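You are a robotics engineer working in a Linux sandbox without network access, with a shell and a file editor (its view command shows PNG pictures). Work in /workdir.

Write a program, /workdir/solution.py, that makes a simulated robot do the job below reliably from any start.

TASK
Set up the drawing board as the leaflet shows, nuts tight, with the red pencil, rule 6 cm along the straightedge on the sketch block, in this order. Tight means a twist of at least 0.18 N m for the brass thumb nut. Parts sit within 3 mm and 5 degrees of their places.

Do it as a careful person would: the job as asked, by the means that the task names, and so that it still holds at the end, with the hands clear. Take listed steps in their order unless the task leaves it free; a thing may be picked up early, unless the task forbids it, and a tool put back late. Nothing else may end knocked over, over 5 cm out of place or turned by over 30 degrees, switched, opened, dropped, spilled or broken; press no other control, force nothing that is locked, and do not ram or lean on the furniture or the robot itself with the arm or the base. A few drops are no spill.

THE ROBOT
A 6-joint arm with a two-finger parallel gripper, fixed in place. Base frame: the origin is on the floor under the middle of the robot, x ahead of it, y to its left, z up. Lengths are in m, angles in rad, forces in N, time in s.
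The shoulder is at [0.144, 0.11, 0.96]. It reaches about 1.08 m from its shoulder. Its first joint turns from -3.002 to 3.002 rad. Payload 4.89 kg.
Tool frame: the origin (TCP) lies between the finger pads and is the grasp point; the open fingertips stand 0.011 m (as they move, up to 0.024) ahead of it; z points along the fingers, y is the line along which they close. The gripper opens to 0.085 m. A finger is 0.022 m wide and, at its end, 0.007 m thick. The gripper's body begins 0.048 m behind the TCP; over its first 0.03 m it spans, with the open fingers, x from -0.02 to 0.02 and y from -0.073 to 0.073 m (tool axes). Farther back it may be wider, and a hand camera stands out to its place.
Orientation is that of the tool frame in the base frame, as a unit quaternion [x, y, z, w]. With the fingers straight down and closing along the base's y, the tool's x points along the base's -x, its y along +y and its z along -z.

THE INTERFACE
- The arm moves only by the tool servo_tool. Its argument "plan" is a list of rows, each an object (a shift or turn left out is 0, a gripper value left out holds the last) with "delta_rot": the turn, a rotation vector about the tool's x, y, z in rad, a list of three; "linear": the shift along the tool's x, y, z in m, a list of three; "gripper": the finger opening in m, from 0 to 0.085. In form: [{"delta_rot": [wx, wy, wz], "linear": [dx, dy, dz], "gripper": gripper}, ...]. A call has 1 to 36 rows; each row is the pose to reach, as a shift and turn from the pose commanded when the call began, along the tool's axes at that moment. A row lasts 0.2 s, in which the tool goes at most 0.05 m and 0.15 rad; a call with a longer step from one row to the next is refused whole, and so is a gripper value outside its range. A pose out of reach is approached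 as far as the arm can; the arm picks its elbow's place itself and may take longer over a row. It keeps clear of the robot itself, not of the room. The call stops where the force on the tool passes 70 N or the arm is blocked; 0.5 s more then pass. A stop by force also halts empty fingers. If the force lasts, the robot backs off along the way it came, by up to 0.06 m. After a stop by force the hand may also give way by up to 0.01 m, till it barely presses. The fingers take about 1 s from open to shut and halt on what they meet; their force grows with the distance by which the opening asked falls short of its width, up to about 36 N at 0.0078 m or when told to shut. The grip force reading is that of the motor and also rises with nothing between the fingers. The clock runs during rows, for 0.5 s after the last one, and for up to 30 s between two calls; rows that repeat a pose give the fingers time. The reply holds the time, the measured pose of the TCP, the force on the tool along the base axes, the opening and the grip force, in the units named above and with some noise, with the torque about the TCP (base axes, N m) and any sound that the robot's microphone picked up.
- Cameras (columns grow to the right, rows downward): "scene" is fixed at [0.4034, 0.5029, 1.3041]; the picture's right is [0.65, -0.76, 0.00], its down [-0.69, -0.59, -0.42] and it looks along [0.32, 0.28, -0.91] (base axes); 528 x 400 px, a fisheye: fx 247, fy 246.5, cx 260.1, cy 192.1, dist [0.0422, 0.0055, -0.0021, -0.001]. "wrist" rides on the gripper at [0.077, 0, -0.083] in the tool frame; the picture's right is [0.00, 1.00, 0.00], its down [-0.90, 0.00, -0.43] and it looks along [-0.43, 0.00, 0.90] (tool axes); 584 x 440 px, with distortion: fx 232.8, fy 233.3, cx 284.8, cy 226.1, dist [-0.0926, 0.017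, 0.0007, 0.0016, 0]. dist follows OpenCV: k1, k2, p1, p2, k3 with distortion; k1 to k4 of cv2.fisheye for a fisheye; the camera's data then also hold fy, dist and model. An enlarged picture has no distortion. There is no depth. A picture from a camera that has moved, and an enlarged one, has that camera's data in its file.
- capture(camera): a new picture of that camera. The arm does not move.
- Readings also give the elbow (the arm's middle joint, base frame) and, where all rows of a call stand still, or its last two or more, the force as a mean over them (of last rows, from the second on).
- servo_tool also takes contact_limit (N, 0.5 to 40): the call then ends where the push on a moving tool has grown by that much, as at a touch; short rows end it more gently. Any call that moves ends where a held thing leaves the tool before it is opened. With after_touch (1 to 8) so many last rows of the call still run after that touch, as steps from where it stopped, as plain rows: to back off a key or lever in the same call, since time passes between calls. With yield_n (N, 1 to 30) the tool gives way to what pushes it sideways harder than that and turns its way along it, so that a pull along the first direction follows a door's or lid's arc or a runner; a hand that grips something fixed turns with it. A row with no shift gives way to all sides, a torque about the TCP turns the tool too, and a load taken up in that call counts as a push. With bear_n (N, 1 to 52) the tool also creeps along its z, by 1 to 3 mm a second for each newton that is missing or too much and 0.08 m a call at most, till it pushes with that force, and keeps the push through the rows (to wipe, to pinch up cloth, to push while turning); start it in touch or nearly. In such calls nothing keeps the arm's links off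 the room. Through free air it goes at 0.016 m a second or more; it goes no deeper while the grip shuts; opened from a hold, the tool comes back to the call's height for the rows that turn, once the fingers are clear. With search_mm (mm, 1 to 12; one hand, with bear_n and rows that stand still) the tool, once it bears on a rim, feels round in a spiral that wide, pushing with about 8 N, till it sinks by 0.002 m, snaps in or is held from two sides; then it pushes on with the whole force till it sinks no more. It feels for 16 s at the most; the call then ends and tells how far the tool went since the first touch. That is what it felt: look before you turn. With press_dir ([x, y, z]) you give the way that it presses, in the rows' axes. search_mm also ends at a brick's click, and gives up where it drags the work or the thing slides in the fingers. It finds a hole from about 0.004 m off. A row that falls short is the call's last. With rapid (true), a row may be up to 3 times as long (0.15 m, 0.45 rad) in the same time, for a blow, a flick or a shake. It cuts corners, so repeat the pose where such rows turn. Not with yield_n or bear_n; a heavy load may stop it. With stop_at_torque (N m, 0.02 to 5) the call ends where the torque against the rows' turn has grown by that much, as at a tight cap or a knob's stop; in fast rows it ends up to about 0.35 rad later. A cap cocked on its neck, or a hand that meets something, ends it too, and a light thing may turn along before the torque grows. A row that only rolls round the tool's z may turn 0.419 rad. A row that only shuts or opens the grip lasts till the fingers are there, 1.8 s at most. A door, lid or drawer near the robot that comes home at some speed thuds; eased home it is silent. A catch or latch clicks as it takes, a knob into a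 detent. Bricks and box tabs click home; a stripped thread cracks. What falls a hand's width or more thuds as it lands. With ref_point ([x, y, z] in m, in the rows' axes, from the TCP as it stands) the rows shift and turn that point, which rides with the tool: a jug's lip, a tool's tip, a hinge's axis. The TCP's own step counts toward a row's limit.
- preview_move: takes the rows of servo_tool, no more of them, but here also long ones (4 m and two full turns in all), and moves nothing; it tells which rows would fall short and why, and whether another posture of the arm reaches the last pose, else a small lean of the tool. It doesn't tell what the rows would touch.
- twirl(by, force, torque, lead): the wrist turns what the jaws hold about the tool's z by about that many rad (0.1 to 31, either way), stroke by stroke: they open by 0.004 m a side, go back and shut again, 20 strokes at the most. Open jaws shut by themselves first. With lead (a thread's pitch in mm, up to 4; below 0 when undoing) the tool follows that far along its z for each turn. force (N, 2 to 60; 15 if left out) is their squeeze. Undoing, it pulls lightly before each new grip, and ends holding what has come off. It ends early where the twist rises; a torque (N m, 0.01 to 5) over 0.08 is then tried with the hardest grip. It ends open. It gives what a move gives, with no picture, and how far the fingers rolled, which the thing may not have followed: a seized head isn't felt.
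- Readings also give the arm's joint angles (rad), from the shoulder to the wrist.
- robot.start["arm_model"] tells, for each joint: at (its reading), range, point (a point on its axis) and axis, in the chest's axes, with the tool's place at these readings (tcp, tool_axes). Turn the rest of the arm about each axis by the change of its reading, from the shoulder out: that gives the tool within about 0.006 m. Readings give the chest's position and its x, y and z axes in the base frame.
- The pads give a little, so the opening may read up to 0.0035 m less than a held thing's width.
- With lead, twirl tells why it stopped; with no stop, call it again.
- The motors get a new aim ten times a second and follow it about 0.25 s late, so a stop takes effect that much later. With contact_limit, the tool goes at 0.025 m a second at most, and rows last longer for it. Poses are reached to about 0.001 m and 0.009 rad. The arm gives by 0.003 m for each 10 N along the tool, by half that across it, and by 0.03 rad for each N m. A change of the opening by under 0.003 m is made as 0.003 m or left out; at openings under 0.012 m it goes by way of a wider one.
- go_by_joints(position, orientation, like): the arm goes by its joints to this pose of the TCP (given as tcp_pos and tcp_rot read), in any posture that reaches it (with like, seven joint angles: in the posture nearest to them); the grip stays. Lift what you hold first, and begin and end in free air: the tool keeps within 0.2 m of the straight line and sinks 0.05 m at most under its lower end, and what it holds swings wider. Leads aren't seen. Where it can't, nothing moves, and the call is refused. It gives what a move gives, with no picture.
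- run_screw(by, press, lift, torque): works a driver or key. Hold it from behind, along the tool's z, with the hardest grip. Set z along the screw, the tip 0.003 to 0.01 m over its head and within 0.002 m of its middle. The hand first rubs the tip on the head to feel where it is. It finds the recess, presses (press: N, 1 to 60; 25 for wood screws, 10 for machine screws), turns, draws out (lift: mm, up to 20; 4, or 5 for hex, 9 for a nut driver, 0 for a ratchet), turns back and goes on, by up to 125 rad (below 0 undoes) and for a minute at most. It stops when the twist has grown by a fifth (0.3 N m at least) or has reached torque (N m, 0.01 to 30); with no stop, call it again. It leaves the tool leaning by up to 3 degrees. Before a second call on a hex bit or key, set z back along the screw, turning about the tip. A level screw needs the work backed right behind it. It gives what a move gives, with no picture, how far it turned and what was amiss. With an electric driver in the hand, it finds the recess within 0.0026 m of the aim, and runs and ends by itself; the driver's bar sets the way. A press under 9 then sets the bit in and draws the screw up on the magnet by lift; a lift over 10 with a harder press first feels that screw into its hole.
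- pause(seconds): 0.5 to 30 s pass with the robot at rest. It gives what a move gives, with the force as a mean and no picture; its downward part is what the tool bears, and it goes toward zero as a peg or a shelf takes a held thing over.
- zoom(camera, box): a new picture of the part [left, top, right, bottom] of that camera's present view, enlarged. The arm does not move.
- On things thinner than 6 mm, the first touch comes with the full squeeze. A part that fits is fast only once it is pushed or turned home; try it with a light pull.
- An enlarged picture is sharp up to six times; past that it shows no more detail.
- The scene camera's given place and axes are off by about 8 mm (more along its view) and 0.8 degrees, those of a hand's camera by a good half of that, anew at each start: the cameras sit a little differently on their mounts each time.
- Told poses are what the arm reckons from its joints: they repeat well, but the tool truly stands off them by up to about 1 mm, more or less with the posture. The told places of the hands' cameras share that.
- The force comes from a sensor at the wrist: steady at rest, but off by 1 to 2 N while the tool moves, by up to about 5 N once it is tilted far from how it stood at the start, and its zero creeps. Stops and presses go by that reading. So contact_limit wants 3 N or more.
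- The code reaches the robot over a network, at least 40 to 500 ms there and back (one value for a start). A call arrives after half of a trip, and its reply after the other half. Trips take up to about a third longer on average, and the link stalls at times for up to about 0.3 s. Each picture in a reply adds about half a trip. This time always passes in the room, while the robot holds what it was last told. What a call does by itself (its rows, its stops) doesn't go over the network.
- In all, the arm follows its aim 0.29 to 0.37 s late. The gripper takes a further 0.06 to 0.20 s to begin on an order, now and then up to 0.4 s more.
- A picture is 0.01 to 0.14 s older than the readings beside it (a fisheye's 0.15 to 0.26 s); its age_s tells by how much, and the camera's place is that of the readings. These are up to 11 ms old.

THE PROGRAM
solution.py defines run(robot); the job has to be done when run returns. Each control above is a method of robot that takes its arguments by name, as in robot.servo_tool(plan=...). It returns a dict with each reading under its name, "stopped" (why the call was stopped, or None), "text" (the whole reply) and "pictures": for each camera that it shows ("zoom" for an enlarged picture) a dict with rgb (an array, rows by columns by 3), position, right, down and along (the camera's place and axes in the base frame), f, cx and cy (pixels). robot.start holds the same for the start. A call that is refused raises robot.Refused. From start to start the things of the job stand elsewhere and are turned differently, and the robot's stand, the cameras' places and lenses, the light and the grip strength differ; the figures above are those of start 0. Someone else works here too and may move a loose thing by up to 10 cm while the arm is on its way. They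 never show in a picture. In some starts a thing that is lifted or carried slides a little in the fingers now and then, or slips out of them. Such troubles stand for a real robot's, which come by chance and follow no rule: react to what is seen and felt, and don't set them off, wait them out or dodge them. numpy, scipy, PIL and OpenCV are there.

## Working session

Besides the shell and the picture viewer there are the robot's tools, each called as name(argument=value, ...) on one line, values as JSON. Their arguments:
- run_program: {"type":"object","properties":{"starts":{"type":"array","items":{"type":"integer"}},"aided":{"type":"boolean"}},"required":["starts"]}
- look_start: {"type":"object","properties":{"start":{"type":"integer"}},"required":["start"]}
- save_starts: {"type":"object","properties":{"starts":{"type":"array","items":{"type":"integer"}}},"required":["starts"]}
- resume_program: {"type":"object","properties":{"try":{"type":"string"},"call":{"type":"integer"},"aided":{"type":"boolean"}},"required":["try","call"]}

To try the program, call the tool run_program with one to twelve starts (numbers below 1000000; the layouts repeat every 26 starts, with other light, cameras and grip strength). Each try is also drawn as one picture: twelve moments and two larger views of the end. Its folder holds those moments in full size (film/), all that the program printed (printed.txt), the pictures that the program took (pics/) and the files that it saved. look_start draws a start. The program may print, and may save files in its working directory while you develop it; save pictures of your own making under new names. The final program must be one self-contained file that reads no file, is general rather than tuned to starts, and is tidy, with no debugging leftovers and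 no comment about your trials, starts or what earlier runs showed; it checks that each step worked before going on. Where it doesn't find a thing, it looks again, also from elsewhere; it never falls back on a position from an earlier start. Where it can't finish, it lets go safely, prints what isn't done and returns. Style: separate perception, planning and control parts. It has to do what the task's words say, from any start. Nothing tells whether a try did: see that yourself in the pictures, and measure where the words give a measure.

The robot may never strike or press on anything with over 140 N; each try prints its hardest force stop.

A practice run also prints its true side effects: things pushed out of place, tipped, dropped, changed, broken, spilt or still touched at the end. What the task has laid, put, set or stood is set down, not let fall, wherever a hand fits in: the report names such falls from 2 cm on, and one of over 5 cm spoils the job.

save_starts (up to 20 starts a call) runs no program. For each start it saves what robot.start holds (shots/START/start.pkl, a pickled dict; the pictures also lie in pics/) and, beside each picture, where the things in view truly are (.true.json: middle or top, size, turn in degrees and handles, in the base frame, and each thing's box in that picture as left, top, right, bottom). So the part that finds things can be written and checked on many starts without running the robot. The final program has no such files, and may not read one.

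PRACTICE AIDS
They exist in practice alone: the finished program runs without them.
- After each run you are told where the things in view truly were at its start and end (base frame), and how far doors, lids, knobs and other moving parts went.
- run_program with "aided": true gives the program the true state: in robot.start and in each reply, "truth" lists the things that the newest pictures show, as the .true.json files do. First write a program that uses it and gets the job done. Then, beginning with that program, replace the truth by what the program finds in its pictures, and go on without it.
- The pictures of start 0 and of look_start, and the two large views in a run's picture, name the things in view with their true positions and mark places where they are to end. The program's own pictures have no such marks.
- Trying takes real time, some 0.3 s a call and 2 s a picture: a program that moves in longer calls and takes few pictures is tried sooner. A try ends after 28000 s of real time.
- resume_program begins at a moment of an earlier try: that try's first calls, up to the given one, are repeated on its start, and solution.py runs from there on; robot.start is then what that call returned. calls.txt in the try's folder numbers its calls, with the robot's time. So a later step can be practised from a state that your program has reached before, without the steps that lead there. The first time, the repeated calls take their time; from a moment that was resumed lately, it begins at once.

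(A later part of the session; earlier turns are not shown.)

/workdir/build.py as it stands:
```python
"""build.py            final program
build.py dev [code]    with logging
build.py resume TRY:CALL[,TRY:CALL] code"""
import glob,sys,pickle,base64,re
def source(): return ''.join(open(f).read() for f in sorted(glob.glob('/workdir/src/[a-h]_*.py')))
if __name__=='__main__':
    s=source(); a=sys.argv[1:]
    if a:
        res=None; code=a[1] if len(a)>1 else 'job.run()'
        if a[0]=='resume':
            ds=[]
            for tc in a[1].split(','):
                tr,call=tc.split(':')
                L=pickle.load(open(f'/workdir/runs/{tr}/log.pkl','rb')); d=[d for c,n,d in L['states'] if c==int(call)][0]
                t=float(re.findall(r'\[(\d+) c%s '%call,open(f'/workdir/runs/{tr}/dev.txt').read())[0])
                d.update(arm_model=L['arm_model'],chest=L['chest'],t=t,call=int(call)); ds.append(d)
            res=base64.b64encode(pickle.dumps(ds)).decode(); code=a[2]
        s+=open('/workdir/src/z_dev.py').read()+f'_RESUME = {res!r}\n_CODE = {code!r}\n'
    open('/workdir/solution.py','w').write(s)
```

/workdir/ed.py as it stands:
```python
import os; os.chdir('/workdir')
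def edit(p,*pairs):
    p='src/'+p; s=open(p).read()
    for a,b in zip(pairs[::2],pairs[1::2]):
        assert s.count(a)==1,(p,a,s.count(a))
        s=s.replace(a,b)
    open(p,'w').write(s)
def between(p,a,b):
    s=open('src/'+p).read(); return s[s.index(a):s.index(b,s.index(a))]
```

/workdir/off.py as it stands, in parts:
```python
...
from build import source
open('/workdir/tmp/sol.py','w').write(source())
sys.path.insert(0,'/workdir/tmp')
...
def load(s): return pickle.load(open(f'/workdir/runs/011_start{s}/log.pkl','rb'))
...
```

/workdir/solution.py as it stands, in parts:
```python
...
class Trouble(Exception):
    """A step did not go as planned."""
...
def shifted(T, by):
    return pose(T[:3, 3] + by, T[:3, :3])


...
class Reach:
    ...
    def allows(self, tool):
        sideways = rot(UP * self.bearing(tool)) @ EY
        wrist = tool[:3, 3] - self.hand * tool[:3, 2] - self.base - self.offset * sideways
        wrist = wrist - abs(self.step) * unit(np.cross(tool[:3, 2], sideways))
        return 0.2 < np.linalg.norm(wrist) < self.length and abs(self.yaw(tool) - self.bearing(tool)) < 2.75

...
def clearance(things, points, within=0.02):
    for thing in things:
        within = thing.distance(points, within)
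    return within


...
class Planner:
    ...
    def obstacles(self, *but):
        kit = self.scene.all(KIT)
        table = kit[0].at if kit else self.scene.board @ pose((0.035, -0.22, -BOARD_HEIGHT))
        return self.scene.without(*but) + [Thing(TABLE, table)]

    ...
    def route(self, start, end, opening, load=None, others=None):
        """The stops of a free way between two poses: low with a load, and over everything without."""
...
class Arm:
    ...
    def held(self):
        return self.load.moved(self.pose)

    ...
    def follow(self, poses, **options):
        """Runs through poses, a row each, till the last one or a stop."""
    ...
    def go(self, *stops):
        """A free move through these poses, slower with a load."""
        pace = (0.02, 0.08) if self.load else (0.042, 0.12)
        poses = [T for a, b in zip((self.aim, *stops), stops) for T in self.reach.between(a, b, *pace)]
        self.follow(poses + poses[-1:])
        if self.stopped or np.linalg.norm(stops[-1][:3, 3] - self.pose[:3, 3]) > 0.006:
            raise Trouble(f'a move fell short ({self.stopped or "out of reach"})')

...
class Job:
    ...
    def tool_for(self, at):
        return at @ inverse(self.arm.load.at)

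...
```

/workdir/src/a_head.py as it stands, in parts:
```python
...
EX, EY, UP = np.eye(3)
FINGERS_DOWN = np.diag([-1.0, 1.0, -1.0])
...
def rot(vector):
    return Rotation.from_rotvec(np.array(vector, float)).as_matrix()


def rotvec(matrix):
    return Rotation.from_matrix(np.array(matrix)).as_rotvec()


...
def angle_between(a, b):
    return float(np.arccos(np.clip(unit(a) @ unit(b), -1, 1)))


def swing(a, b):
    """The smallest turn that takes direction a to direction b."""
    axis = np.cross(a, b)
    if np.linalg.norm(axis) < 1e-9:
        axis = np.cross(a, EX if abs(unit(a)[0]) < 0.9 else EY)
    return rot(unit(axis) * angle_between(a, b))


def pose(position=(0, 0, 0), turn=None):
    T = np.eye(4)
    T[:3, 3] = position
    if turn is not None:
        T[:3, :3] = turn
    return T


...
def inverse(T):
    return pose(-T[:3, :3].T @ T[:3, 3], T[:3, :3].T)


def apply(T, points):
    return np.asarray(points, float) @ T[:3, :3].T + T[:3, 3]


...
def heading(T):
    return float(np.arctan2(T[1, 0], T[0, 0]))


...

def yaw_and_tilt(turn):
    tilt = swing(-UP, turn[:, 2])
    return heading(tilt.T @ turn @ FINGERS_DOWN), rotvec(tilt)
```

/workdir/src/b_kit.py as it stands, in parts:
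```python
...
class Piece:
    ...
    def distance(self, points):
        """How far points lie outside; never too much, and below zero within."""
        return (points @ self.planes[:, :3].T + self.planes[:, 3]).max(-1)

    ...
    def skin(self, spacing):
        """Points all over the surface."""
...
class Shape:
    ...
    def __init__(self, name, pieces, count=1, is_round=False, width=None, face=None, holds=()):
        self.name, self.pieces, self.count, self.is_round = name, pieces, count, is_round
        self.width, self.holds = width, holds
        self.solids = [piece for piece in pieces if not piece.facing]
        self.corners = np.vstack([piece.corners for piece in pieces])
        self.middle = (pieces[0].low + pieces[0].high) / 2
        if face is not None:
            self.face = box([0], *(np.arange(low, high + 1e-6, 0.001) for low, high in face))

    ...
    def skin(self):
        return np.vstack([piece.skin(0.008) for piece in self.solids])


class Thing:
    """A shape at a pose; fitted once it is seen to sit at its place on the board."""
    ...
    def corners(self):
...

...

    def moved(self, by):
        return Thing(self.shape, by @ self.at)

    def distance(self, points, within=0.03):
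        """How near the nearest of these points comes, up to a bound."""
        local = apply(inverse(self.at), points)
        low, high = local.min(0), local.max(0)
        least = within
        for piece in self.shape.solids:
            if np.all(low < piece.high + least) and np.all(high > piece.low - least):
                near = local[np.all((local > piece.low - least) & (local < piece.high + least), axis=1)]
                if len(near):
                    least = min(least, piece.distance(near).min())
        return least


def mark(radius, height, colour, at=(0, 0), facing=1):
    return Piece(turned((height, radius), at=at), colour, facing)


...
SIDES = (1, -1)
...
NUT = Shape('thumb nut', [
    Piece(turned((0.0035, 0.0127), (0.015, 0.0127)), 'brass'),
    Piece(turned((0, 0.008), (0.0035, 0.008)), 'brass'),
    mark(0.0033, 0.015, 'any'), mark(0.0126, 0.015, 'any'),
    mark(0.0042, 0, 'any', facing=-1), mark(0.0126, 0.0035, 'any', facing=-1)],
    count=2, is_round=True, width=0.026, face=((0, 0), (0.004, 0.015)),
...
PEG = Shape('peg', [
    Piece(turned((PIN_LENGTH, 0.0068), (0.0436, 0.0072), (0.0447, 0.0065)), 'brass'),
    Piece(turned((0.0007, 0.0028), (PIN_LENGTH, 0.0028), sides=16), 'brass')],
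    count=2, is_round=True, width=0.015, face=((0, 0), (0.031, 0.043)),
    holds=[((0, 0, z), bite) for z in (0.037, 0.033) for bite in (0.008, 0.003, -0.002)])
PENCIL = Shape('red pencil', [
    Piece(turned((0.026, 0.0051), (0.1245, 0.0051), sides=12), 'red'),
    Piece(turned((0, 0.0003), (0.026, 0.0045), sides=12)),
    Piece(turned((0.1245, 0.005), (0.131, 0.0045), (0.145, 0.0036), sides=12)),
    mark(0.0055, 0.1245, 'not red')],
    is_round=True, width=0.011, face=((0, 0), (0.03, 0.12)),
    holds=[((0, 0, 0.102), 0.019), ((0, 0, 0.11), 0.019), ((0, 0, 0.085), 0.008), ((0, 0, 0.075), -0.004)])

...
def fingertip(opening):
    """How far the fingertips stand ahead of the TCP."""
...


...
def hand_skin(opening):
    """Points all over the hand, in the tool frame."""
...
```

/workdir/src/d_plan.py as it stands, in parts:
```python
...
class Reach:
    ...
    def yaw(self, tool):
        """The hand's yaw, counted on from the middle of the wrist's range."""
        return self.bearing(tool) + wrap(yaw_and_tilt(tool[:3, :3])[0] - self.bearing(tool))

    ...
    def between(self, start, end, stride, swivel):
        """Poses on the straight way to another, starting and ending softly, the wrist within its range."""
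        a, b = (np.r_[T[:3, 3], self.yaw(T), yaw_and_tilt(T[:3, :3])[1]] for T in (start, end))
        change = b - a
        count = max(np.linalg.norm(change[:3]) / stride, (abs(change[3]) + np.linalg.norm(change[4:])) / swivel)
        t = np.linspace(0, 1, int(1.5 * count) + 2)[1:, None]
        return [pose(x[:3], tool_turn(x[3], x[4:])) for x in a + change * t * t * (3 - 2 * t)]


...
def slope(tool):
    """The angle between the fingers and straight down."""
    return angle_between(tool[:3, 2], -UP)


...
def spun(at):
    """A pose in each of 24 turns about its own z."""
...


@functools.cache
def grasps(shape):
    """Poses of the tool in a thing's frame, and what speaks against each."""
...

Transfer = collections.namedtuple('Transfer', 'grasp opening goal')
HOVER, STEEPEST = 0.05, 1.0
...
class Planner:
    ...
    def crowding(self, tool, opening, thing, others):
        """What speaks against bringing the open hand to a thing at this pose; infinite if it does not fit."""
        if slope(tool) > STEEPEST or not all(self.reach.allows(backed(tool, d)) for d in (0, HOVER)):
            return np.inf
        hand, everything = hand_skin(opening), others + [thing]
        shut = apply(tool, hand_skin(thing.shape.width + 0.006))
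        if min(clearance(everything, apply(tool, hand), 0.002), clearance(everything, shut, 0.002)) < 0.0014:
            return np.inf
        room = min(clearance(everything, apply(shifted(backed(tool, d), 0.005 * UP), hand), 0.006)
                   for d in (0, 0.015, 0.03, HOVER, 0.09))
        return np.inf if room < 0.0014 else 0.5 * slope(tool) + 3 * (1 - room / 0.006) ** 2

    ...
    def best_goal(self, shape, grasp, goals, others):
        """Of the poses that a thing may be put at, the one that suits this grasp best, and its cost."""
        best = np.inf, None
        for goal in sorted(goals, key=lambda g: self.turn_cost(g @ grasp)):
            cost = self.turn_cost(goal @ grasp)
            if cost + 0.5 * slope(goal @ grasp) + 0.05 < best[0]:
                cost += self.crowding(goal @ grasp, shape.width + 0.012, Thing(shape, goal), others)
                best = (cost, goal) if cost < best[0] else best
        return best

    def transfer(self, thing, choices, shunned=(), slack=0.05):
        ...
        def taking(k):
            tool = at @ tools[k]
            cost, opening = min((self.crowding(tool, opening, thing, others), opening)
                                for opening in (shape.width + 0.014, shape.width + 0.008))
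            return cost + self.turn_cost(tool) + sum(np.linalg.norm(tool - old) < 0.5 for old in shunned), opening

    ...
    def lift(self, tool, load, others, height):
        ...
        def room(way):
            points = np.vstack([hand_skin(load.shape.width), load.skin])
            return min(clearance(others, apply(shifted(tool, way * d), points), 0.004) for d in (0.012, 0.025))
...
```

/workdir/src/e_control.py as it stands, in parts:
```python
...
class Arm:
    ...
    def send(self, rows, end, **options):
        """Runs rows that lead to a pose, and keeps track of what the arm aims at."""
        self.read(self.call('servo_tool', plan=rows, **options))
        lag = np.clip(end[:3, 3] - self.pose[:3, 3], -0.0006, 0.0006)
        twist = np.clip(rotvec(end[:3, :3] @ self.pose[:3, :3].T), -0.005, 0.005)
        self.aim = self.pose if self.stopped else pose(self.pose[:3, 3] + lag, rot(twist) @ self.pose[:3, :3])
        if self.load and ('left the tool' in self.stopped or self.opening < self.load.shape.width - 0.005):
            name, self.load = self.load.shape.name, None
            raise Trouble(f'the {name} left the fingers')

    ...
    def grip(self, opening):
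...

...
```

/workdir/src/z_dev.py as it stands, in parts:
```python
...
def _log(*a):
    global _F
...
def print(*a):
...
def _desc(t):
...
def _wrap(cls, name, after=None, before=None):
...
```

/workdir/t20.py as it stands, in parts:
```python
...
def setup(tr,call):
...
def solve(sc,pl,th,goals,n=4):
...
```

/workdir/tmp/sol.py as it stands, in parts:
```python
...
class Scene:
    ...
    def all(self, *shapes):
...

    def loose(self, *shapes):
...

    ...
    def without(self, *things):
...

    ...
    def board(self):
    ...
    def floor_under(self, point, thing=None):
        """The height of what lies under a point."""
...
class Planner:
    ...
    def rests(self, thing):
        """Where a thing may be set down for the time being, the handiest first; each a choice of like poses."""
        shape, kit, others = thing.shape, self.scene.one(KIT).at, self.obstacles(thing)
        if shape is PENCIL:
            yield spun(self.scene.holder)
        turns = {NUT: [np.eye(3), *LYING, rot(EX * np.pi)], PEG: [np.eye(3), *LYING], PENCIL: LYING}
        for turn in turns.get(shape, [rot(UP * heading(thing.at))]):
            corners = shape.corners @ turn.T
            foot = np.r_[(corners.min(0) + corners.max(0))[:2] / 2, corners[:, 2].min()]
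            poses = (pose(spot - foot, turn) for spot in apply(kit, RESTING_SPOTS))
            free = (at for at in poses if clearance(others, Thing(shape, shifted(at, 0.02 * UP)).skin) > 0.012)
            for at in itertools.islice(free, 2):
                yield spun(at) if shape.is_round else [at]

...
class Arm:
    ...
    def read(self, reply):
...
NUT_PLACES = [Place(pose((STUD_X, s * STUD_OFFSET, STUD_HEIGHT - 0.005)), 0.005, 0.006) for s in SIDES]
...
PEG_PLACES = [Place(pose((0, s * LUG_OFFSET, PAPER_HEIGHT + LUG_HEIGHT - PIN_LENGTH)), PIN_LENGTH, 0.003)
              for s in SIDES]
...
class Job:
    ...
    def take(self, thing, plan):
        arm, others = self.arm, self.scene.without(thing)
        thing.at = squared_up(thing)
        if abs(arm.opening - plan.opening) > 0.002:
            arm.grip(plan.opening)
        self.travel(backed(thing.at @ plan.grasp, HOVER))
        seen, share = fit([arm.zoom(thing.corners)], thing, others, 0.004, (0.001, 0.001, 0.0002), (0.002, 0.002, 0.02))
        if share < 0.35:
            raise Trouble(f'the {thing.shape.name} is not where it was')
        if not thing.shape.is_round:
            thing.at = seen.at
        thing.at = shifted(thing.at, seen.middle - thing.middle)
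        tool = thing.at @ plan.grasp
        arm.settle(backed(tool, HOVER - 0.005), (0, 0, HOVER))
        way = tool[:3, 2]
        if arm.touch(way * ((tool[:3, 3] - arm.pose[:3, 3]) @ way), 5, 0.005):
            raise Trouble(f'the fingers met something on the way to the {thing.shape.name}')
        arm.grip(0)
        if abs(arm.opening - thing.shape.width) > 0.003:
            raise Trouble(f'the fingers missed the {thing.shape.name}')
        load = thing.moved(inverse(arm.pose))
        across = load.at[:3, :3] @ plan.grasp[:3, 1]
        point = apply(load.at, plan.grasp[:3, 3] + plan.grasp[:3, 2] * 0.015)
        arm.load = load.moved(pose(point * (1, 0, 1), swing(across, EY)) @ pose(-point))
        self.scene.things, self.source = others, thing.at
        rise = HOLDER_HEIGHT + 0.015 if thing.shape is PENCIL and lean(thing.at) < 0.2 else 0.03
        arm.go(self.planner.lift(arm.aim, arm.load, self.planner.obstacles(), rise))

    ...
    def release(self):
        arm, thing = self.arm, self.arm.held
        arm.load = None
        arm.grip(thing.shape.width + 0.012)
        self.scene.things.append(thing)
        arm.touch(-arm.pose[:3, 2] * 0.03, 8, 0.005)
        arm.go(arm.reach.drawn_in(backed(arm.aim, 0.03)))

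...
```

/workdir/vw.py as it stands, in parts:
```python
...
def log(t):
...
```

```bash
cd /workdir && grep -n "yaw_and_tilt" src/*.py && python3 - <<'EOF'
from ed import *
edit('a_head.py',between('a_head.py',"def yaw_and_tilt(","heading(tilt.T")+"heading(tilt.T @ turn @ FINGERS_DOWN), rotvec(tilt)\n",
'''def tool_yaw(tool):
    turn = tool[:3, :3] @ FINGERS_DOWN
    return np.arctan2(turn[1, 0] - turn[0, 1], turn[0, 0] + turn[1, 1])


def tool_tilt(tool):
    return rotvec(swing(-UP, tool[:3, 2]))
''')
edit('d_plan.py',"yaw_and_tilt(tool[:3, :3])[0]","tool_yaw(tool)","yaw_and_tilt(T[:3, :3])[1]","tool_tilt(T)",
'''    return angle_between(tool[:3, 2], -UP)
''','''    return np.arctan2(np.hypot(*tool[:2, 2]), -tool[2, 2])
''')
edit('b_kit.py',between('b_kit.py',"        local = apply(inverse(self.at), points)\n        low, high","def mark("),
'''        local = inverse(self.at)[:3, :3] @ points.T + inverse(self.at)[:3, 3:]
        low, high = local.min(1), local.max(1)
        for piece in self.shape.solids:
            start, end = piece.low - within, piece.high + within
            if (low < end).all() and (high > start).all():
                near = local[:, ((local > start[:, None]) & (local < end[:, None])).all(0)]
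                within = piece.distance(near.T).min(initial=within)
        return within


''')
EOF
python3 -m cProfile -s tottime t20.py | sed -n 10,24p | cut -c1-140
cat > t23.py <<'EOF'
from t20 import *
rng=np.random.default_rng(int(sys.argv[2])); kind=sys.argv[1]
for n in range(int(sys.argv[3])):
    tr=f'015_start{rng.choice([2,3,4,5,6,7,8,9,10,11])}'; L=log(tr)
    step={'peg':'push_in_peg','pegd':'push_in_peg','nut':'screw_on','nutd':'screw_on','pencil':'rule_line'}[kind]
    call=[c for c,nm,d in L['states'] if nm==step][0]; sc,pl=setup(tr,call)
    shape={'peg':PEG,'nut':NUT,'pen':PENCIL}[kind[:3]]; th=sc.loose(shape)[0]; others=sc.without(th)
    while True:
        turn=rot(EX*np.pi) if kind[-1]=='d' else rot(UP*rng.uniform(0,6.28))@rot(EY*np.pi/2)
        p=apply(sc.board,(rng.uniform(-0.11,0.21),rng.uniform(-0.31,0.12),0.1)); c=shape.corners@turn.T
        fl=[sc.floor_under(np.r_[q[:2],p[2]],th) for q in (p+c[::9]-c.mean(0))]
        if np.ptp(fl)<0.001 and fl[0]<sc.board[2,3]+0.006: break
    th.at=pose(np.r_[(p-c.mean(0))[:2],fl[0]-c[:,2].min()],turn)
    goals=spun(sc.holder) if shape is PENCIL else spun(sc.board@(PEG_PLACES if shape is PEG else NUT_PLACES)[0].at)
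    print(tr[4:],(apply(inverse(sc.board),th.middle)*1000).round(),round(np.degrees(np.arctan2(turn[1,2],turn[0,2]))),solve(sc,pl,th,goals),flush=True)
EOF
(timeout 500 python3 t23.py peg 1 14 > tmp/a.txt & timeout 500 python3 t23.py nutd 1 8 > tmp/b.txt; wait; cat tmp/a.txt tmp/b.txt)
```

```text
src/a_head.py:97:def yaw_and_tilt(turn):
src/d_plan.py:27:        return self.bearing(tool) + wrap(yaw_and_tilt(tool[:3, :3])[0] - self.bearing(tool))
src/d_plan.py:45:        a, b = (np.r_[T[:3, 3], self.yaw(T), yaw_and_tilt(T[:3, :3])[1]] for T in (start, end))
src/survey_arm.py:7:        y0,t0=yaw_and_tilt(s.aim[:3,:3]); y1,t1=yaw_and_tilt(T[:3,:3]); p0=s.aim[:3,3].copy()
11>8 u13 rest l90 14s | 52>37 u8 GOAL 1s
         8661825 function calls (8639231 primitive calls) in 16.086 seconds

   Ordered by: internal time

   ncalls  tottime  percall  cumtime  percall filename:lineno(function)
   131360    4.492    0.000    9.613    0.000 sol.py:201(distance)
  1033086    1.785    0.000    1.785    0.000 {method 'reduce' of 'numpy.ufunc' objects}
   264171    1.062    0.000    2.211    0.000 sol.py:71(inverse)
    95319    0.788    0.000    0.812    0.000 sol.py:865(bearing)
   289697    0.600    0.000    0.841    0.000 _twodim_base_impl.py:176(eye)
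    23268    0.536    0.000    3.634    0.000 sol.py:874(allows)
   289691    0.462    0.000    1.303    0.000 sol.py:59(pose)
    23296    0.459    0.000    1.496    0.000 numeric.py:1556(cross)
    14283    0.397    0.000    0.401    0.000 sol.py:75(apply)
start6 [ 194. -248.  -14.] -90 7>8 u7 rest l180 14s | 0>0 u10 rest l180 23s | 0>0 u10 rest l180 23s | 0>0 u10 rest l180 18s
start7 [ 194. -176.  -14.] -90 0>0 u10 rest l180 11s | 0>0 u10 rest l180 25s | 0>0 u10 rest l180 22s | 0>0 u10 rest l180 26s
start10 [ 155. -134.  -15.] -90 7>7 u7 rest l180 19s | 0>0 u10 rest l180 23s | 0>0 u10 rest l180 23s | 0>0 u10 rest l180 23s
start6 [-4. 29. 11.] -90 0>0 u10 rest l180 33s | 0>0 u10 rest l180 27s | 0>0 u10 rest l180 27s | 0>0 u10 rest l180 27s
start3 [-26.  13.  11.] -90 0>0 u10 rest l180 27s | 0>0 u10 rest l180 20s | 0>0 u10 rest l180 19s | 0>0 u10 rest l180 18sTraceback (most recent call last):
  File "/workdir/t23.py", line 1, in <module>
    from t20 import *
  File "/workdir/t20.py", line 1, in <module>
    from vw import *
  File "/workdir/vw.py", line 2, in <module>
    from off import *
  File "/workdir/off.py", line 8, in <module>
    np.set_printoptions(precision=4,suppress=True,linewidth=160)
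    ^^
NameError: name 'np' is not defined
```

```bash
cd /workdir && rm src/survey_arm.py && python3 - <<'EOF'
from ed import *
edit('d_plan.py',"""            foot = np.r_[(corners.min(0) + corners.max(0))[:2] / 2, corners[:, 2].min()]
""","""            spare = 0.004 if abs(turn[2, 2]) < 0.5 else 0
            foot = np.r_[(corners.min(0) + corners.max(0))[:2] / 2, corners[:, 2].min() - spare]
""")
edit('b_kit.py',"""        local = inverse(self.at)[:3, :3] @ points.T + inverse(self.at)[:3, 3:]
""","""        local = self.at[:3, :3].T @ points.T - self.at[:3, :3].T @ self.at[:3, 3:]
""")
s=open('off.py').read().replace("open('/workdir/tmp/sol.py','w').write(source())","import os\nopen(f'/workdir/tmp/sol{os.getpid()}.tmp','w').write(source()); os.replace(f'/workdir/tmp/sol{os.getpid()}.tmp','/workdir/tmp/sol.py')")
open('off.py','w').write(s)
EOF
export OMP_NUM_THREADS=1 OPENBLAS_NUM_THREADS=1
(timeout 500 python3 t23.py peg 1 24 > tmp/a.txt & sleep 2; timeout 500 python3 t23.py nutd 1 8 > tmp/b.txt; wait; cat tmp/a.txt tmp/b.txt)
```

```text
start6 [  62. -171.  -13.] -89 NONE 22s
start7 [  63. -194.  -13.] -99 NONE 25s
start9 [  82. -201.  -13.] -53 15>15 u13 rest l90 10s | 45>45 u10 GOAL 1s
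start3 [-63.  39.   7.] -89 NONE 22s
start2 [ 173. -110.  -13.] -50 45>45 u6 GOAL 2s
start8 [175. -29. -13.] -62 45>45 u6 GOAL 3s
start4 [-42.  44.  12.] -83 45>45 u6 GOAL 2s
start4 [ 147. -165.  -13.] -133 8>8 u13 rest l90 11s | 45>45 u10 GOAL 1s
start11 [ -87. -196.  -13.] 92 52>38 u8 GOAL 2s
start7 [ 114. -258.  -13.] -85 52>37 u7 GOAL 2s
start3 [156.   1. -13.] -149 0>0 u13 rest l90 7s | 45>45 u10 GOAL 1s
start5 [  31. -149.  -13.] 131 NONE 23s
start3 [ -18. -172.  -13.] 73 37>53 u6 GOAL 2s
start3 [144.  13. -13.] -81 NONE 17s
start9 [54. 30. 12.] 48 0>0 u13 rest l90 3s | 45>45 u10 GOAL 1s
start7 [ 201. -135.  -13.] 54 7>7 u13 rest l90 2s | 40>52 u6 GOAL 1s
start9 [-68.   3.   7.] -55 NONE 18s
start4 [207.  19. -13.] 72 0>0 u13 rest l90 3s | 45>45 u10 GOAL 1s
start10 [161. -46. -14.] 94 7>7 u13 rest l90 5s | 40>53 u4 GOAL 1s
start5 [  70. -140.  -13.] 80 0>0 u9 rest l90 9s | 40>53 u4 GOAL 1s
start8 [163.   3. -13.] -142 0>0 u13 rest l90 5s | 45>45 u10 GOAL 0s
start9 [  71. -245.  -13.] -117 NONE 18s
start2 [ -22. -256.  -13.] -102 52>38 u7 GOAL 2s
start11 [ -51. -227.  -13.] 17 45>45 u6 GOAL 3s
start6 [ 194. -248.  -14.] -90 52>38 u8 rest l90 4s | 40>52 u9 GOAL 0s
start7 [ 194. -176.  -14.] -90 53>38 u8 rest l90 5s | 37>53 u12 GOAL 0s
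start10 [ 155. -134.  -15.] -90 7>7 u7 rest l180 17s | 52>38 u8 rest l90 5s | 47>45 u12 GOAL 0s
start6 [-4. 29. 11.] -90 53>38 u8 rest l90 6s | 40>52 u9 GOAL 0s
start3 [-26.  13.  11.] -90 52>38 u8 rest l90 7s | 52>38 u12 GOAL 0s
start5 [ -20. -101.    6.] -90 52>38 u8 rest l90 7s | 40>53 u9 GOAL 0s
start3 [  63. -191.  -15.] -90 NONE 20s
start11 [-59. 107.   6.] -90 53>38 u8 rest l90 6s | 37>53 u12 GOAL 0s
```

```bash
cd /workdir && grep -n "\.width" src/*.py | cut -c1-170 && python3 - <<'EOF'
from ed import *
edit('b_kit.py',"""    def moved(self, by):
""",'''    def width(self, tool=np.eye(4)):
        """What the fingers read on the thing, with the tool at this pose."""
        end_to_end = self.shape.is_round and abs(tool[:3, 1] @ self.at[:3, 2]) > 0.7
        return self.shape.height if end_to_end else self.shape.width

    def moved(self, by):
''',
"""        self.middle = (pieces[0].low + pieces[0].high) / 2
""","""        self.middle, self.height = (pieces[0].low + pieces[0].high) / 2, self.corners[:, 2].max()
""")
edit('d_plan.py',between('d_plan.py',"@functools.cache\ndef grasps","Transfer = "),
'''def side_grasps(shape, pitches, asides):
    """Poses of the tool that grip a thing across its width, each with what speaks against it."""
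    tip, found = fingertip(shape.width), []
    for pitch, aside, (rank, (point, bite)) in itertools.product(np.radians(pitches), asides, enumerate(shape.holds)):
        turn = rot(UP * (0 if shape.is_round else np.pi / 2)) @ FINGERS_DOWN @ rot(EY * pitch)
        tool = pose(point + turn @ (aside, 0, bite - tip), turn)
        x, _, z = apply(inverse(tool), shape.face).T
        under_pads = np.sum((np.abs(x) < 0.0105) & (z > -0.013) & (z < tip - 0.0005))
        found.append((tool, under_pads, 0.8 * abs(pitch) + 0.04 * rank + 8 * abs(point[1]) + 40 * abs(aside)))
    most = max(under_pads for tool, under_pads, _ in found if slope(tool) < 0.01)
    return [(tool, cost + max(0, 1 - under_pads / most)) for tool, under_pads, cost in found if under_pads > 0.3 * most]


def end_grasps(shape, asides):
    """The same for a grip from end to end, which gets a small round thing away from a wall that it lies along."""
    return [(pose(UP * shape.height / 2, rot(EX * side * np.pi / 2)) @ pose((aside, 0, bite - fingertip(shape.height))),
             2.5 + 40 * abs(aside) - 100 * bite) for side in SIDES for aside in asides for bite in (0.0052, 0.003)]


@functools.cache
def grasps(shape):
    """All poses of the tool in a thing's frame, and what speaks against each."""
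    if shape in (NUT, PEG):
        asides = (0, 0.004, -0.004, 0.008, -0.008)
        found = side_grasps(shape, np.arange(-180, 180, 7.5), asides) + end_grasps(shape, asides)
    else:
        found = side_grasps(shape, np.arange(-90, 91, 10), [0])
    spins = spun(np.eye(4))[::1 if shape.is_round else 12]
    tools, costs = zip(*((spin @ tool, cost) for tool, cost in found for spin in spins))
    return np.array(tools), np.array(costs)


''',
"hand_skin(thing.shape.width + 0.006)","hand_skin(thing.width(tool) + 0.006)",
"""                cost += self.crowding(goal @ grasp, shape.width + 0.012, Thing(shape, goal), others)
""","""                tool, thing = goal @ grasp, Thing(shape, goal)
                cost += self.crowding(tool, thing.width(tool) + 0.012, thing, others)
""",
"for opening in (shape.width + 0.014, shape.width + 0.008))","for opening in thing.width(tool) + np.array([0.014, 0.008]))",
"hand_skin(load.shape.width)","hand_skin(load.width())")
edit('e_control.py',"self.load.shape.width - 0.005","self.load.width() - 0.005")
edit('f_job.py',"abs(arm.opening - thing.shape.width)","abs(arm.opening - thing.width(tool))","arm.grip(thing.shape.width + 0.012)","arm.grip(thing.width(arm.pose) + 0.012)")
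EOF
export OMP_NUM_THREADS=1 OPENBLAS_NUM_THREADS=1
(timeout 500 python3 t23.py peg 1 24 > tmp/a.txt & sleep 2; timeout 500 python3 t23.py nut 1 8 > tmp/b.txt;  timeout 200 python3 t23.py pencil 1 10 >> tmp/b.txt; wait; cat tmp/a.txt tmp/b.txt)
```

```text
src/b_kit.py:65:        self.width, self.holds = width, holds
src/d_plan.py:84:    tip, found = fingertip(shape.width), []
src/d_plan.py:129:        shut = apply(tool, hand_skin(thing.shape.width + 0.006))
src/d_plan.py:145:                cost += self.crowding(goal @ grasp, shape.width + 0.012, Thing(shape, goal), others)
src/d_plan.py:158:                                for opening in (shape.width + 0.014, shape.width + 0.008))
src/d_plan.py:202:            points = np.vstack([hand_skin(load.shape.width), load.skin])
src/e_control.py:39:        if self.load and ('left the tool' in self.stopped or self.opening < self.load.shape.width - 0.005):
src/f_job.py:167:        if abs(arm.opening - thing.shape.width) > 0.003:
src/f_job.py:221:        arm.grip(thing.shape.width + 0.012)
src/f_job.py:349:        tool = pose(seat + UP * (0.007 + fingertip(NUT.width)), tool_turn(0))
src/f_job.py:351:        arm.grip(NUT.width + 0.012)
src/f_job.py:359:            arm.grip(NUT.width + 0.008)
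src/f_job.py:365:        arm.grip(NUT.width + 0.012)
start6 [  62. -171.  -13.] -89 NONE 23s
start7 [  63. -194.  -13.] -99 0>0 u13 rest l90 13s | 40>52 u6 GOAL 1s
start9 [  82. -201.  -13.] -53 15>15 u13 rest l90 6s | 45>45 u10 GOAL 0s
start3 [-63.  39.   7.] -89 0>0 u13 rest l90 9s | 45>45 u10 GOAL 1s
start2 [ 173. -110.  -13.] -50 45>45 u6 GOAL 2s
start8 [175. -29. -13.] -62 45>45 u6 GOAL 2s
start4 [-42.  44.  12.] -83 45>45 u6 GOAL 2s
start4 [ 147. -165.  -13.] -133 8>8 u13 rest l90 9s | 45>45 u10 GOAL 0s
start11 [ -87. -196.  -13.] 92 52>38 u8 GOAL 1s
start7 [ 114. -258.  -13.] -85 52>37 u7 GOAL 2s
start3 [156.   1. -13.] -149 0>0 u13 rest l90 6s | 45>45 u10 GOAL 0s
start5 [  31. -149.  -13.] 131 NONE 18s
start3 [ -18. -172.  -13.] 73 37>53 u6 GOAL 3s
start3 [144.  13. -13.] -81 0>0 u13 rest l90 9s | 45>45 u10 GOAL 1s
start9 [54. 30. 12.] 48 0>0 u13 rest l90 2s | 45>45 u10 GOAL 1s
start7 [ 201. -135.  -13.] 54 7>7 u13 rest l90 2s | 40>52 u6 GOAL 1s
start9 [-68.   3.   7.] -55 15>0 u13 rest l90 12s | 45>45 u10 GOAL 1s
start4 [207.  19. -13.] 72 0>0 u13 rest l90 2s | 45>45 u10 GOAL 1s
start10 [161. -46. -14.] 94 7>7 u13 rest l90 5s | 40>53 u4 GOAL 1s
start5 [  70. -140.  -13.] 80 0>0 u9 rest l90 10s | 40>53 u4 GOAL 1s
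start8 [163.   3. -13.] -142 0>0 u13 rest l90 5s | 45>45 u10 GOAL 0s
start9 [  71. -245.  -13.] -117 NONE 14s
start2 [ -22. -256.  -13.] -102 52>38 u7 GOAL 1s
start11 [ -51. -227.  -13.] 17 45>45 u6 GOAL 2s
start6 [-62.  97.  13.] -18 45>45 u12 GOAL 0s
start7 [25. 48. 18.] 112 45>45 u12 GOAL 0s
start4 [-7. 28. 18.] -166 45>45 u12 GOAL 0s
start6 [ -47. -196.   -7.] 145 45>45 u12 GOAL 0s
start2 [ 45. 114.  13.] 101 45>45 u12 GOAL 0s
start9 [-59. 109.  13.] 100 45>45 u12 GOAL 0s
start6 [ -19. -219.   -7.] -59 37>52 u6 GOAL 1s
start7 [146. 103.  -7.] -130 NONE 9s
start6 [ 132. -208.  -15.] 94 NONE 4s
start7 [ 198. -281.  -24.] -139 NONE 3s
start9 [ 150. -210.  -15.] -114 NONE 3s
start7 [ 192. -228.  -14.] -70 NONE 3s
start2 [   0. -190.  -15.] 59 NONE 3s
start6 [ 145. -220.  -15.] 103 NONE 2s
start7 [ -24. -205.  -14.] 94 NONE 3s
start2 [158.  -8. -15.] 102 NONE 2s
start10 [ 149. -216.  -15.] -70 NONE 2s
start3 [ -34. -192.  -15.] -134 NONE 3s
```

```bash
cd /workdir && python3 - <<'EOF'
from ed import *
edit('b_kit.py',"""    holds=[((0, 0, 0.102), 0.019), ((0, 0, 0.11), 0.019), ((0, 0, 0.085), 0.008), ((0, 0, 0.075), -0.004)])""",
"""    holds=[((0, 0, z), bite) for z, bite in ((0.102, 0.019), (0.11, 0.019), (0.085, 0.008), (0.085, 0.003),
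                                             (0.085, -0.002), (0.055, 0.003), (0.11, 0.003))])""")
edit('d_plan.py',"""    return [(tool, cost + max(0, 1 - under_pads / most)) for tool, under_pads, cost in found if under_pads > 0.3 * most]
""","""    least = 4 if shape.is_round else 0.3 * most
    return [(tool, cost + max(0, 1 - under_pads / most)) for tool, under_pads, cost in found if under_pads >= least]
""",
"""    if shape in (NUT, PEG):
        asides = (0, 0.004, -0.004, 0.008, -0.008)
        found = side_grasps(shape, np.arange(-180, 180, 7.5), asides) + end_grasps(shape, asides)
    else:
        found = side_grasps(shape, np.arange(-90, 91, 10), [0])
""","""    asides = (0, 0.004, -0.004, 0.008, -0.008) if shape.is_round else (0,)
    found = side_grasps(shape, np.arange(-180, 180, 7.5), asides)
    if shape in (NUT, PEG):
        found += end_grasps(shape, asides)
""")
s=open('t23.py').read().replace("(p+c[::9]-c.mean(0))","(p+(shape.skin@turn.T)[::5]-c.mean(0))")
open('t23.py','w').write(s)
EOF
export OMP_NUM_THREADS=1 OPENBLAS_NUM_THREADS=1
(timeout 500 python3 t23.py nut 2 14 > tmp/a.txt & sleep 2;  timeout 500 python3 t23.py pencil 1 12 > tmp/b.txt; wait; cat tmp/a.txt tmp/b.txt)
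```

```text
start10 [ 150. -268.   -8.] 107 17>8 u12 rest l90 5s | 47>45 u12 GOAL 0s
start4 [-20. -27.  18.] 20 37>53 u12 GOAL 0s
start5 [ 30. -20.  18.] 54 37>53 u12 GOAL 0s
start7 [ 91. 107.  13.] 152 52>37 u12 GOAL 0s
start10 [ -52. -160.   -8.] 141 37>53 u9 GOAL 1s
start8 [ -76. -267.   -7.] -110 45>45 u12 GOAL 0s
start11 [ 109. -164.   -7.] 179 37>53 u12 GOAL 0s
start4 [ -43. -267.   -7.] -172 45>45 u12 GOAL 0s
start7 [ 14. 107.  13.] -59 45>45 u12 GOAL 0s
start2 [ 133. -136.   -8.] -147 0>0 u12 rest l90 4s | 37>53 u12 GOAL 0s
start5 [ 36. -99.  13.] 36 37>53 u9 GOAL 0s
start3 [ 74. -47.  18.] -90 47>45 u6 GOAL 1s
start3 [-35. -14.  18.] -13 45>45 u12 GOAL 0s
start7 [ -60. -220.   -7.] 2 37>53 u12 GOAL 0s
start6 [  55. -280.  -15.] -170 0>0 u21 rest l90 8s | 37>53 u9 GOAL 1s
start7 [ -30. -201.  -14.] -59 37>53 u4 GOAL 2s
start8 [ -86. -218.  -14.] 92 45>45 u6 GOAL 2s
start8 [   7. -137.  -14.] -172 NONE 33s
start8 [ -11. -185.  -14.] -144 0>0 u21 rest l90 4s | 45>45 u11 GOAL 1s
start11 [ 126. -251.  -14.] 155 NONE 30s
start4 [ -51. -224.  -14.] -52 45>45 u6 GOAL 2s
start5 [ -56. -203.  -14.] 57 0>0 u21 rest l90 7s | 40>53 u4 GOAL 1s
start5 [ 172. -229.  -14.] -106 NONE 20s
start8 [-65. -35.   6.] -89 NONE 26s
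start9 [ 201. -158.  -15.] 95 37>53 u4 GOAL 1s
start10 [ 111. -175.  -15.] 39 15>15 u12 rest l90 8s | 40>53 u4 GOAL 1s
```

```bash
cd /workdir && python3 - <<'EOF'
from ed import *
edit('z_dev.py',"_SH = {","""_wrap(Job, 'sight_lug', lambda s, r, *a: f"off {r[1]*1000} s{_ST['share']}")
_wrap(Job, 'park', None, lambda s, g: _desc(Thing(s.arm.load.shape, g)))
_DROP = {}; _carry = Job.carry
def _drop(s, at):
    arm = s.arm; sh = arm.load.shape
    if not _DROP.get(sh.name): return _carry(s, at)
    _DROP[sh.name] -= 1; rng = np.random.default_rng(int(abs(arm.pose[0, 3]) * 1e6))
    stops = s.planner.route(arm.aim, s.tool_for(at), arm.opening, arm.load)
    poses = [T for a, b in zip([arm.aim] + stops, stops) for T in arm.reach.between(a, b, 0.02, 0.08)]
    arm.follow(poses[:max(1, int(len(poses) * rng.uniform(0.1, 0.8)))])
    if sh.is_round:
        m = arm.held.middle
        for _ in range(20):
            T = pose(m + UP * 0.005, rot(rot(UP * rng.uniform(0, 6.3)) @ EX * (0.85 if sh is NUT else 0.2))) @ shifted(arm.aim, -m)
            if arm.reach.allows(T) and clearance(s.planner.obstacles(), apply(T, hand_skin(0.05))) > 0.004: arm.go(T); break
    _log('DROP', _desc(arm.held)); arm.load = None; arm.grip(0.05)
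    raise Trouble('forced drop')
Job.carry = _drop
_SH = {""")
EOF
python3 build.py dev "_DROP.update({'thumb nut':1,'peg':1,'red pencil':1}); job.run()" && python3 -c "import ast;ast.parse(open('solution.py').read())"
```

```text
(no output)
```

run_program(starts=[27,29,31,33,36,38])

```text
start 27: the program ran to its end; ended at 7207 s after 3339 calls; force stops 0; side effects: none; picture: runs/017_start27/film.png
truly, at the start (base frame, m): sketch block middle [0.686, 0.519, 0.747], turned -171.0 degrees; steel straightedge middle [0.872, 0.24, 0.757], turned -90.0 degrees; brass peg middle [0.706, -0.068, 0.752], turned 179.0 degrees; brass thumb nut middle [0.797, -0.035, 0.746], turned 30.0 degrees; brass thumb nut middle [0.767, 0.08, 0.746], turned 111.0 degrees; red pencil middle [0.828, 0.02, 0.815], turned -90.0 degrees
truly, at the end (base frame, m): sketch block middle [0.727, 0.24, 0.767], turned -90.0 degrees; steel straightedge middle [0.695, 0.241, 0.774], turned -90.0 degrees; brass peg middle [0.696, 0.137, 0.771], turned 73.0 degrees; brass thumb nut middle [0.801, 0.185, 0.782], turned -25.0 degrees; brass thumb nut middle [0.8, 0.295, 0.782], turned -128.0 degrees; red pencil middle [0.752, -0.01, 0.744], turned 0.0 degrees
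 does not get at the red pencil.
Mishap: the hand does not get at the red pencil.
Mishap: the hand does not get at the red pencil.
Mishap: the hand does not get at the red pencil.
Mishap: the hand does not get at the red pencil.
Mishap: the hand does not get at the red pencil.
Mishap: the hand does not get at the red pencil.
Mishap: the hand does not get at the red pencil.
Mishap: the hand does not get at the red pencil.
Mishap: it failed again and again.
The line measures 0.0 cm.
Mishap: the hand does not get at the red pencil.
Mishap: the hand does not get at the red pencil.
Mishap: the hand does not get at the red pencil.
Mishap: the hand does not get at the red pencil.
Mishap: the hand does not get at the red pencil.
Mishap: the hand does not get at the red pencil.
Mishap: the hand does not get at the red pencil.
Mishap: the hand does not get at the red pencil.
Mishap: the hand does not get at the red pencil.
Mishap: the hand does not get at the red pencil.
Mishap: the hand does not get at the red pencil.
Mishap: the hand does not get at the red pencil.
Mishap: it failed again and again.
The line measures 0.0 cm.
Mishap: the hand does not get at the red pencil.
Mishap: the hand does not get at the red pencil.
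Mishap: the hand does not get at the red pencil.
Mishap: the hand does not get at the red pencil.
Mishap: the hand does not get at the red pencil.
Mishap: the hand does not get at the red pencil.
Mishap: the hand does not get at the red pencil.
Mishap: the hand does not get at the red pencil.
Mishap: the hand does not get at the red pencil.
Mishap: the hand does not get at the red pencil.
Mishap: the hand does not get at the red pencil.
Mishap: the hand does not get at the red pencil.
Mishap: it failed again and again.
The line measures 0.0 cm.
Mishap: the hand does not get at the red pencil.
Mishap: the hand does not get at the red pencil.
Mishap: the hand does not get at the red pencil.
Mishap: the hand does not get at the red pencil.
Mishap: the hand does not get at the red pencil.
Mishap: the hand does not get at the red pencil.
Mishap: the hand does not get at the red pencil.
Mishap: the hand does not get at the red pencil.
Mishap: the hand does not get at the red pencil.
Mishap: the hand does not get at the red pencil.
Mishap: the hand does not get at the red pencil.
Mishap: the hand does not get at the red pencil.
Mishap: it failed again and again.
Stopped: it failed again and again. Not done: the ruled line; the pencil back in its holder.

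start 29: the program ran to its end; ended at 3226 s after 2044 calls; force stops 0; side effects: none; picture: runs/017_start29/film.png
truly, at the start (base frame, m): sketch block middle [0.668, 0.62, 0.747], turned -59.0 degrees; steel straightedge middle [0.872, 0.34, 0.757], turned -90.0 degrees; brass peg middle [0.758, 0.169, 0.761], turned 47.0 degrees; brass peg middle [0.655, 0.156, 0.761], turned -121.0 degrees; brass thumb nut middle [0.761, 0.032, 0.742], turned 177.0 degrees; brass thumb nut middle [0.824, 0.03, 0.739], turned 86.0 degrees; red pencil middle [0.828, 0.12, 0.815], turned -90.0 degrees; beech drawing board middle [0.715, 0.34, 0.762], turned -90.0 degrees; ruling kit board middle [0.75, 0.37, 0.762], turned -90.0 degrees
truly, at the end (base frame, m): sketch block middle [0.728, 0.339, 0.767], turned -90.0 degrees; steel straightedge middle [0.695, 0.34, 0.774], turned -90.0 degrees; brass peg middle [0.696, 0.443, 0.771], turned 47.0 degrees; brass peg middle [0.696, 0.237, 0.771], turned -105.0 degrees; brass thumb nut middle [0.801, 0.394, 0.782], turned 163.0 degrees; brass thumb nut middle [0.801, 0.284, 0.782], turned 175.0 degrees; red pencil middle [0.831, 0.119, 0.815], turned 10.0 degrees; drawing board leaflet middle [1.032, 0.352, 0.863], turned -90.0 degrees; beech drawing board middle [0.716, 0.34, 0.762], turned -90.0 degrees; ruling kit board middle [0.75, 0.37, 0.762], turned -90.0 degrees
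Mishap: the sketch block left the fingers.
Mishap: forced drop.
Mishap: forced drop.
Mishap: the straightedge is not where it was.
Mishap: the straightedge is not where it was.
Mishap: forced drop.
The line measures 0.0 cm.
Mishap: the red pencil left the fingers.
Mishap: the pencil does not meet the straightedge.
The line measures 0.0 cm.
Mishap: the pencil does not meet the straightedge.
The line measures 0.0 cm.
Mishap: the pencil does not meet the straightedge.
While clearing up: the red pencil does not go home.
The line measures 0.0 cm.
Mishap: the pencil does not meet the straightedge.
The line measures 0.0 cm.
Mishap: the pencil does not meet the straightedge.
The line measures 0.0 cm.
Mishap: the pencil does not meet the straightedge.
The line measures 0.0 cm.
Mishap: the pencil does not meet the straightedge.
The line measures 0.0 cm.
Mishap: the pencil does not meet the straightedge.
The line measures 0.0 cm.
Mishap: the pencil does not meet the straightedge.
The line measures 0.0 cm.
Mishap: the pencil does not meet the straightedge.
The line measures 0.0 cm.
Mishap: the pencil does not meet the straightedge.
Stopped: it failed again and again. Not done: the ruled line; the pencil back in its holder.

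start 31: the program ran to its end; ended at 4073 s after 2133 calls; force stops 0; side effects: none; picture: runs/017_start31/film.png
truly, at the start (base frame, m): sketch block middle [0.704, 0.471, 0.747], turned 87.0 degrees; steel straightedge middle [0.872, 0.24, 0.757], turned -90.0 degrees; brass peg middle [0.876, 0.073, 0.761], turned 41.0 degrees; brass peg middle [0.711, 0.087, 0.761], turned 95.0 degrees; brass thumb nut middle [0.666, -0.032, 0.746], turned 97.0 degrees; brass thumb nut middle [0.825, -0.038, 0.746], turned -139.0 degrees; red pencil middle [0.828, 0.02, 0.815], turned -90.0 degrees; beech drawing board middle [0.715, 0.24, 0.762], turned -90.0 degrees; ruling kit board middle [0.75, 0.27, 0.762], turned -90.0 degrees
truly, at the end (base frame, m): sketch block middle [0.728, 0.239, 0.767], turned -90.0 degrees; steel straightedge middle [0.696, 0.24, 0.774], turned -90.0 degrees; brass peg middle [0.696, 0.137, 0.771], turned 42.0 degrees; brass thumb nut middle [0.8, 0.184, 0.782], turned 69.0 degrees; brass thumb nut middle [0.801, 0.294, 0.782], turned 96.0 degrees; red pencil middle [0.722, 0.043, 0.772], turned 73.0 degrees; beech drawing board middle [0.716, 0.24, 0.762], turned -90.0 degrees; ruling kit board middle [0.75, 0.27, 0.762], turned -90.0 degrees; drawing board leaflet middle [1.028, 0.27, 0.863], turned -90.0 degrees
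Mishap: forced drop.
Mishap: forced drop.
Mishap: forced drop.
The line measures 0.0 cm.
Mishap: the pencil does not meet the straightedge.
The line measures 0.0 cm.
Mishap: the pencil does not meet the straightedge.
The line measures 0.0 cm.
Mishap: the pencil does not meet the straightedge.
The line measures 0.0 cm.
Mishap: the pencil does not meet the straightedge.
The line measures 0.0 cm.
Mishap: the pencil does not meet the straightedge.
The line measures 0.0 cm.
Mishap: the pencil does not meet the straightedge.
The line measures 0.1 cm.
Mishap: the pencil does not meet the straightedge.
The line measures 0.0 cm.
Mishap: the pencil does not meet the straightedge.
The line measures 0.1 cm.
Mishap: the pencil does not meet the straightedge.
The line measures 0.0 cm.
Mishap: the pencil does not meet the straightedge.
The line measures 0.0 cm.
Mishap: the red pencil does not go home.
While clearing up: there is no room for the red pencil.
While clearing up: there is no room for the red pencil.
Stopped: it failed again and again. Not done: the ruled line; the pencil back in its holder.

start 33: the program ran to its end; ended at 1958 s after 1194 calls; force stops 0; side effects: ruling peg0 on the floor; picture: runs/017_start33/film.png
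truly, at the start (base frame, m): sketch block middle [0.639, 0.593, 0.747], turned -101.0 degrees; steel straightedge middle [0.772, 0.29, 0.757], turned -90.0 degrees; brass peg middle [0.492, 0.05, 0.761], turned 5.0 degrees; brass peg middle [0.741, 0.036, 0.761], turned 72.0 degrees; brass thumb nut middle [0.742, -0.021, 0.739], turned 142.0 degrees; brass thumb nut middle [0.65, -0.019, 0.741], turned -106.0 degrees; red pencil middle [0.728, 0.07, 0.815], turned -90.0 degrees; beech drawing board middle [0.615, 0.29, 0.762], turned -90.0 degrees; ruling kit board middle [0.65, 0.32, 0.762], turned -90.0 degrees
truly, at the end (base frame, m): sketch block middle [0.628, 0.291, 0.767], turned -90.0 degrees; steel straightedge middle [0.596, 0.29, 0.774], turned -90.0 degrees; brass peg middle [0.274, 0.12, 0.007], turned 176.0 degrees; brass peg middle [0.595, 0.393, 0.771], turned 12.0 degrees; brass thumb nut middle [0.701, 0.346, 0.782], turned -167.0 degrees; brass thumb nut middle [0.701, 0.236, 0.782], turned 74.0 degrees; red pencil middle [0.728, 0.068, 0.815], turned -90.0 degrees; beech drawing board middle [0.616, 0.291, 0.762], turned -90.0 degrees; ruling kit board middle [0.65, 0.32, 0.762], turned -90.0 degrees; drawing board leaflet middle [0.931, 0.323, 0.863], turned -88.0 degrees
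Mishap: the sketch block left the fingers.
Mishap: the sketch block left the fingers.
Mishap: forced drop.
Mishap: forced drop.
Mishap: the peg left the fingers.
Mishap: no peg is to be seen.
Mishap: no peg is to be seen.
Mishap: no peg is to be seen.
Mishap: no peg is to be seen.
Mishap: no peg is to be seen.
Mishap: no peg is to be seen.
Mishap: no peg is to be seen.
Mishap: no peg is to be seen.
Mishap: no peg is to be seen.
Mishap: no peg is to be seen.
Mishap: no peg is to be seen.
Mishap: no peg is to be seen.
Stopped: it failed again and again. Not done: the second peg through its lug; the ruled line; the pencil back in its holder.

start 36: the program ran to its end; ended at 1609 s after 907 calls; force stops 0; side effects: none; picture: runs/017_start36/film.png
truly, at the start (base frame, m): sketch block middle [0.715, 0.531, 0.747], turned 178.0 degrees; steel straightedge middle [0.872, 0.24, 0.757], turned -90.0 degrees; brass peg middle [0.778, -0.012, 0.761], turned -72.0 degrees; brass peg middle [0.619, -0.071, 0.752], turned 34.0 degrees; brass thumb nut middle [0.816, -0.074, 0.737], turned -74.0 degrees; brass thumb nut middle [0.887, 0.089, 0.746], turned -85.0 degrees; red pencil middle [0.828, 0.02, 0.815], turned -90.0 degrees; beech drawing board middle [0.715, 0.24, 0.762], turned -90.0 degrees; ruling kit board middle [0.75, 0.27, 0.762], turned -90.0 degrees
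truly, at the end (base frame, m): sketch block middle [0.727, 0.241, 0.767], turned -90.0 degrees; steel straightedge middle [0.695, 0.241, 0.774], turned -90.0 degrees; brass peg middle [0.695, 0.343, 0.771], turned 7.0 degrees; brass peg middle [0.694, 0.138, 0.772], turned 34.0 degrees; brass thumb nut middle [0.799, 0.184, 0.782], turned 174.0 degrees; brass thumb nut middle [0.8, 0.294, 0.782], turned -127.0 degrees; red pencil middle [0.829, 0.022, 0.815], turned 7.0 degrees; beech drawing board middle [0.714, 0.24, 0.762], turned -90.0 degrees; ruling kit board middle [0.75, 0.27, 0.762], turned -90.0 degrees; drawing board leaflet middle [1.028, 0.27, 0.863], turned -90.0 degrees
Mishap: forced drop.
Mishap: forced drop.
Mishap: forced drop.
The line measures 0.1 cm.
The line measures 5.1 cm.
The line measures 4.2 cm.
The line measures 6.3 cm.
The board is set up and the line is ruled.

start 38: the program ran to its end; ended at 2033 s after 1199 calls; force stops 0; side effects: ruling peg1 on the floor; picture: runs/017_start38/film.png
truly, at the start (base frame, m): sketch block middle [0.568, 0.681, 0.747], turned -177.0 degrees; steel straightedge middle [0.772, 0.39, 0.757], turned -90.0 degrees; brass peg middle [0.541, 0.091, 0.761], turned -3.0 degrees; brass peg middle [0.599, 0.203, 0.761], turned 138.0 degrees; brass thumb nut middle [0.481, 0.188, 0.741], turned 112.0 degrees; brass thumb nut middle [0.69, 0.206, 0.746], turned 119.0 degrees; red pencil middle [0.728, 0.17, 0.815], turned -90.0 degrees; beech drawing board middle [0.615, 0.39, 0.762], turned -90.0 degrees; ruling kit board middle [0.65, 0.42, 0.762], turned -90.0 degrees
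truly, at the end (base frame, m): sketch block middle [0.627, 0.39, 0.767], turned -90.0 degrees; steel straightedge middle [0.595, 0.39, 0.774], turned -90.0 degrees; brass peg middle [0.595, 0.494, 0.771], turned -3.0 degrees; brass thumb nut middle [0.7, 0.335, 0.782], turned 108.0 degrees; brass thumb nut middle [0.7, 0.445, 0.782], turned 81.0 degrees; red pencil middle [0.728, 0.168, 0.815], turned -90.0 degrees; beech drawing board middle [0.615, 0.39, 0.762], turned -90.0 degrees; ruling kit board middle [0.65, 0.42, 0.762], turned -90.0 degrees; drawing board leaflet middle [0.93, 0.486, 0.863], turned -90.0 degrees
Mishap: forced drop.
Mishap: the peg left the fingers.
Mishap: the peg left the fingers.
Mishap: the peg left the fingers.
Mishap: no peg is to be seen.
Mishap: no peg is to be seen.
Mishap: no peg is to be seen.
Mishap: no peg is to be seen.
Mishap: no peg is to be seen.
Mishap: no peg is to be seen.
Mishap: no peg is to be seen.
Mishap: no peg is to be seen.
Mishap: no peg is to be seen.
Mishap: no peg is to be seen.
Mishap: no peg is to be seen.
Mishap: no peg is to be seen.
Stopped: it failed again and again. Not done: the second peg through its lug; the ruled line; the pencil back in its holder.
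```

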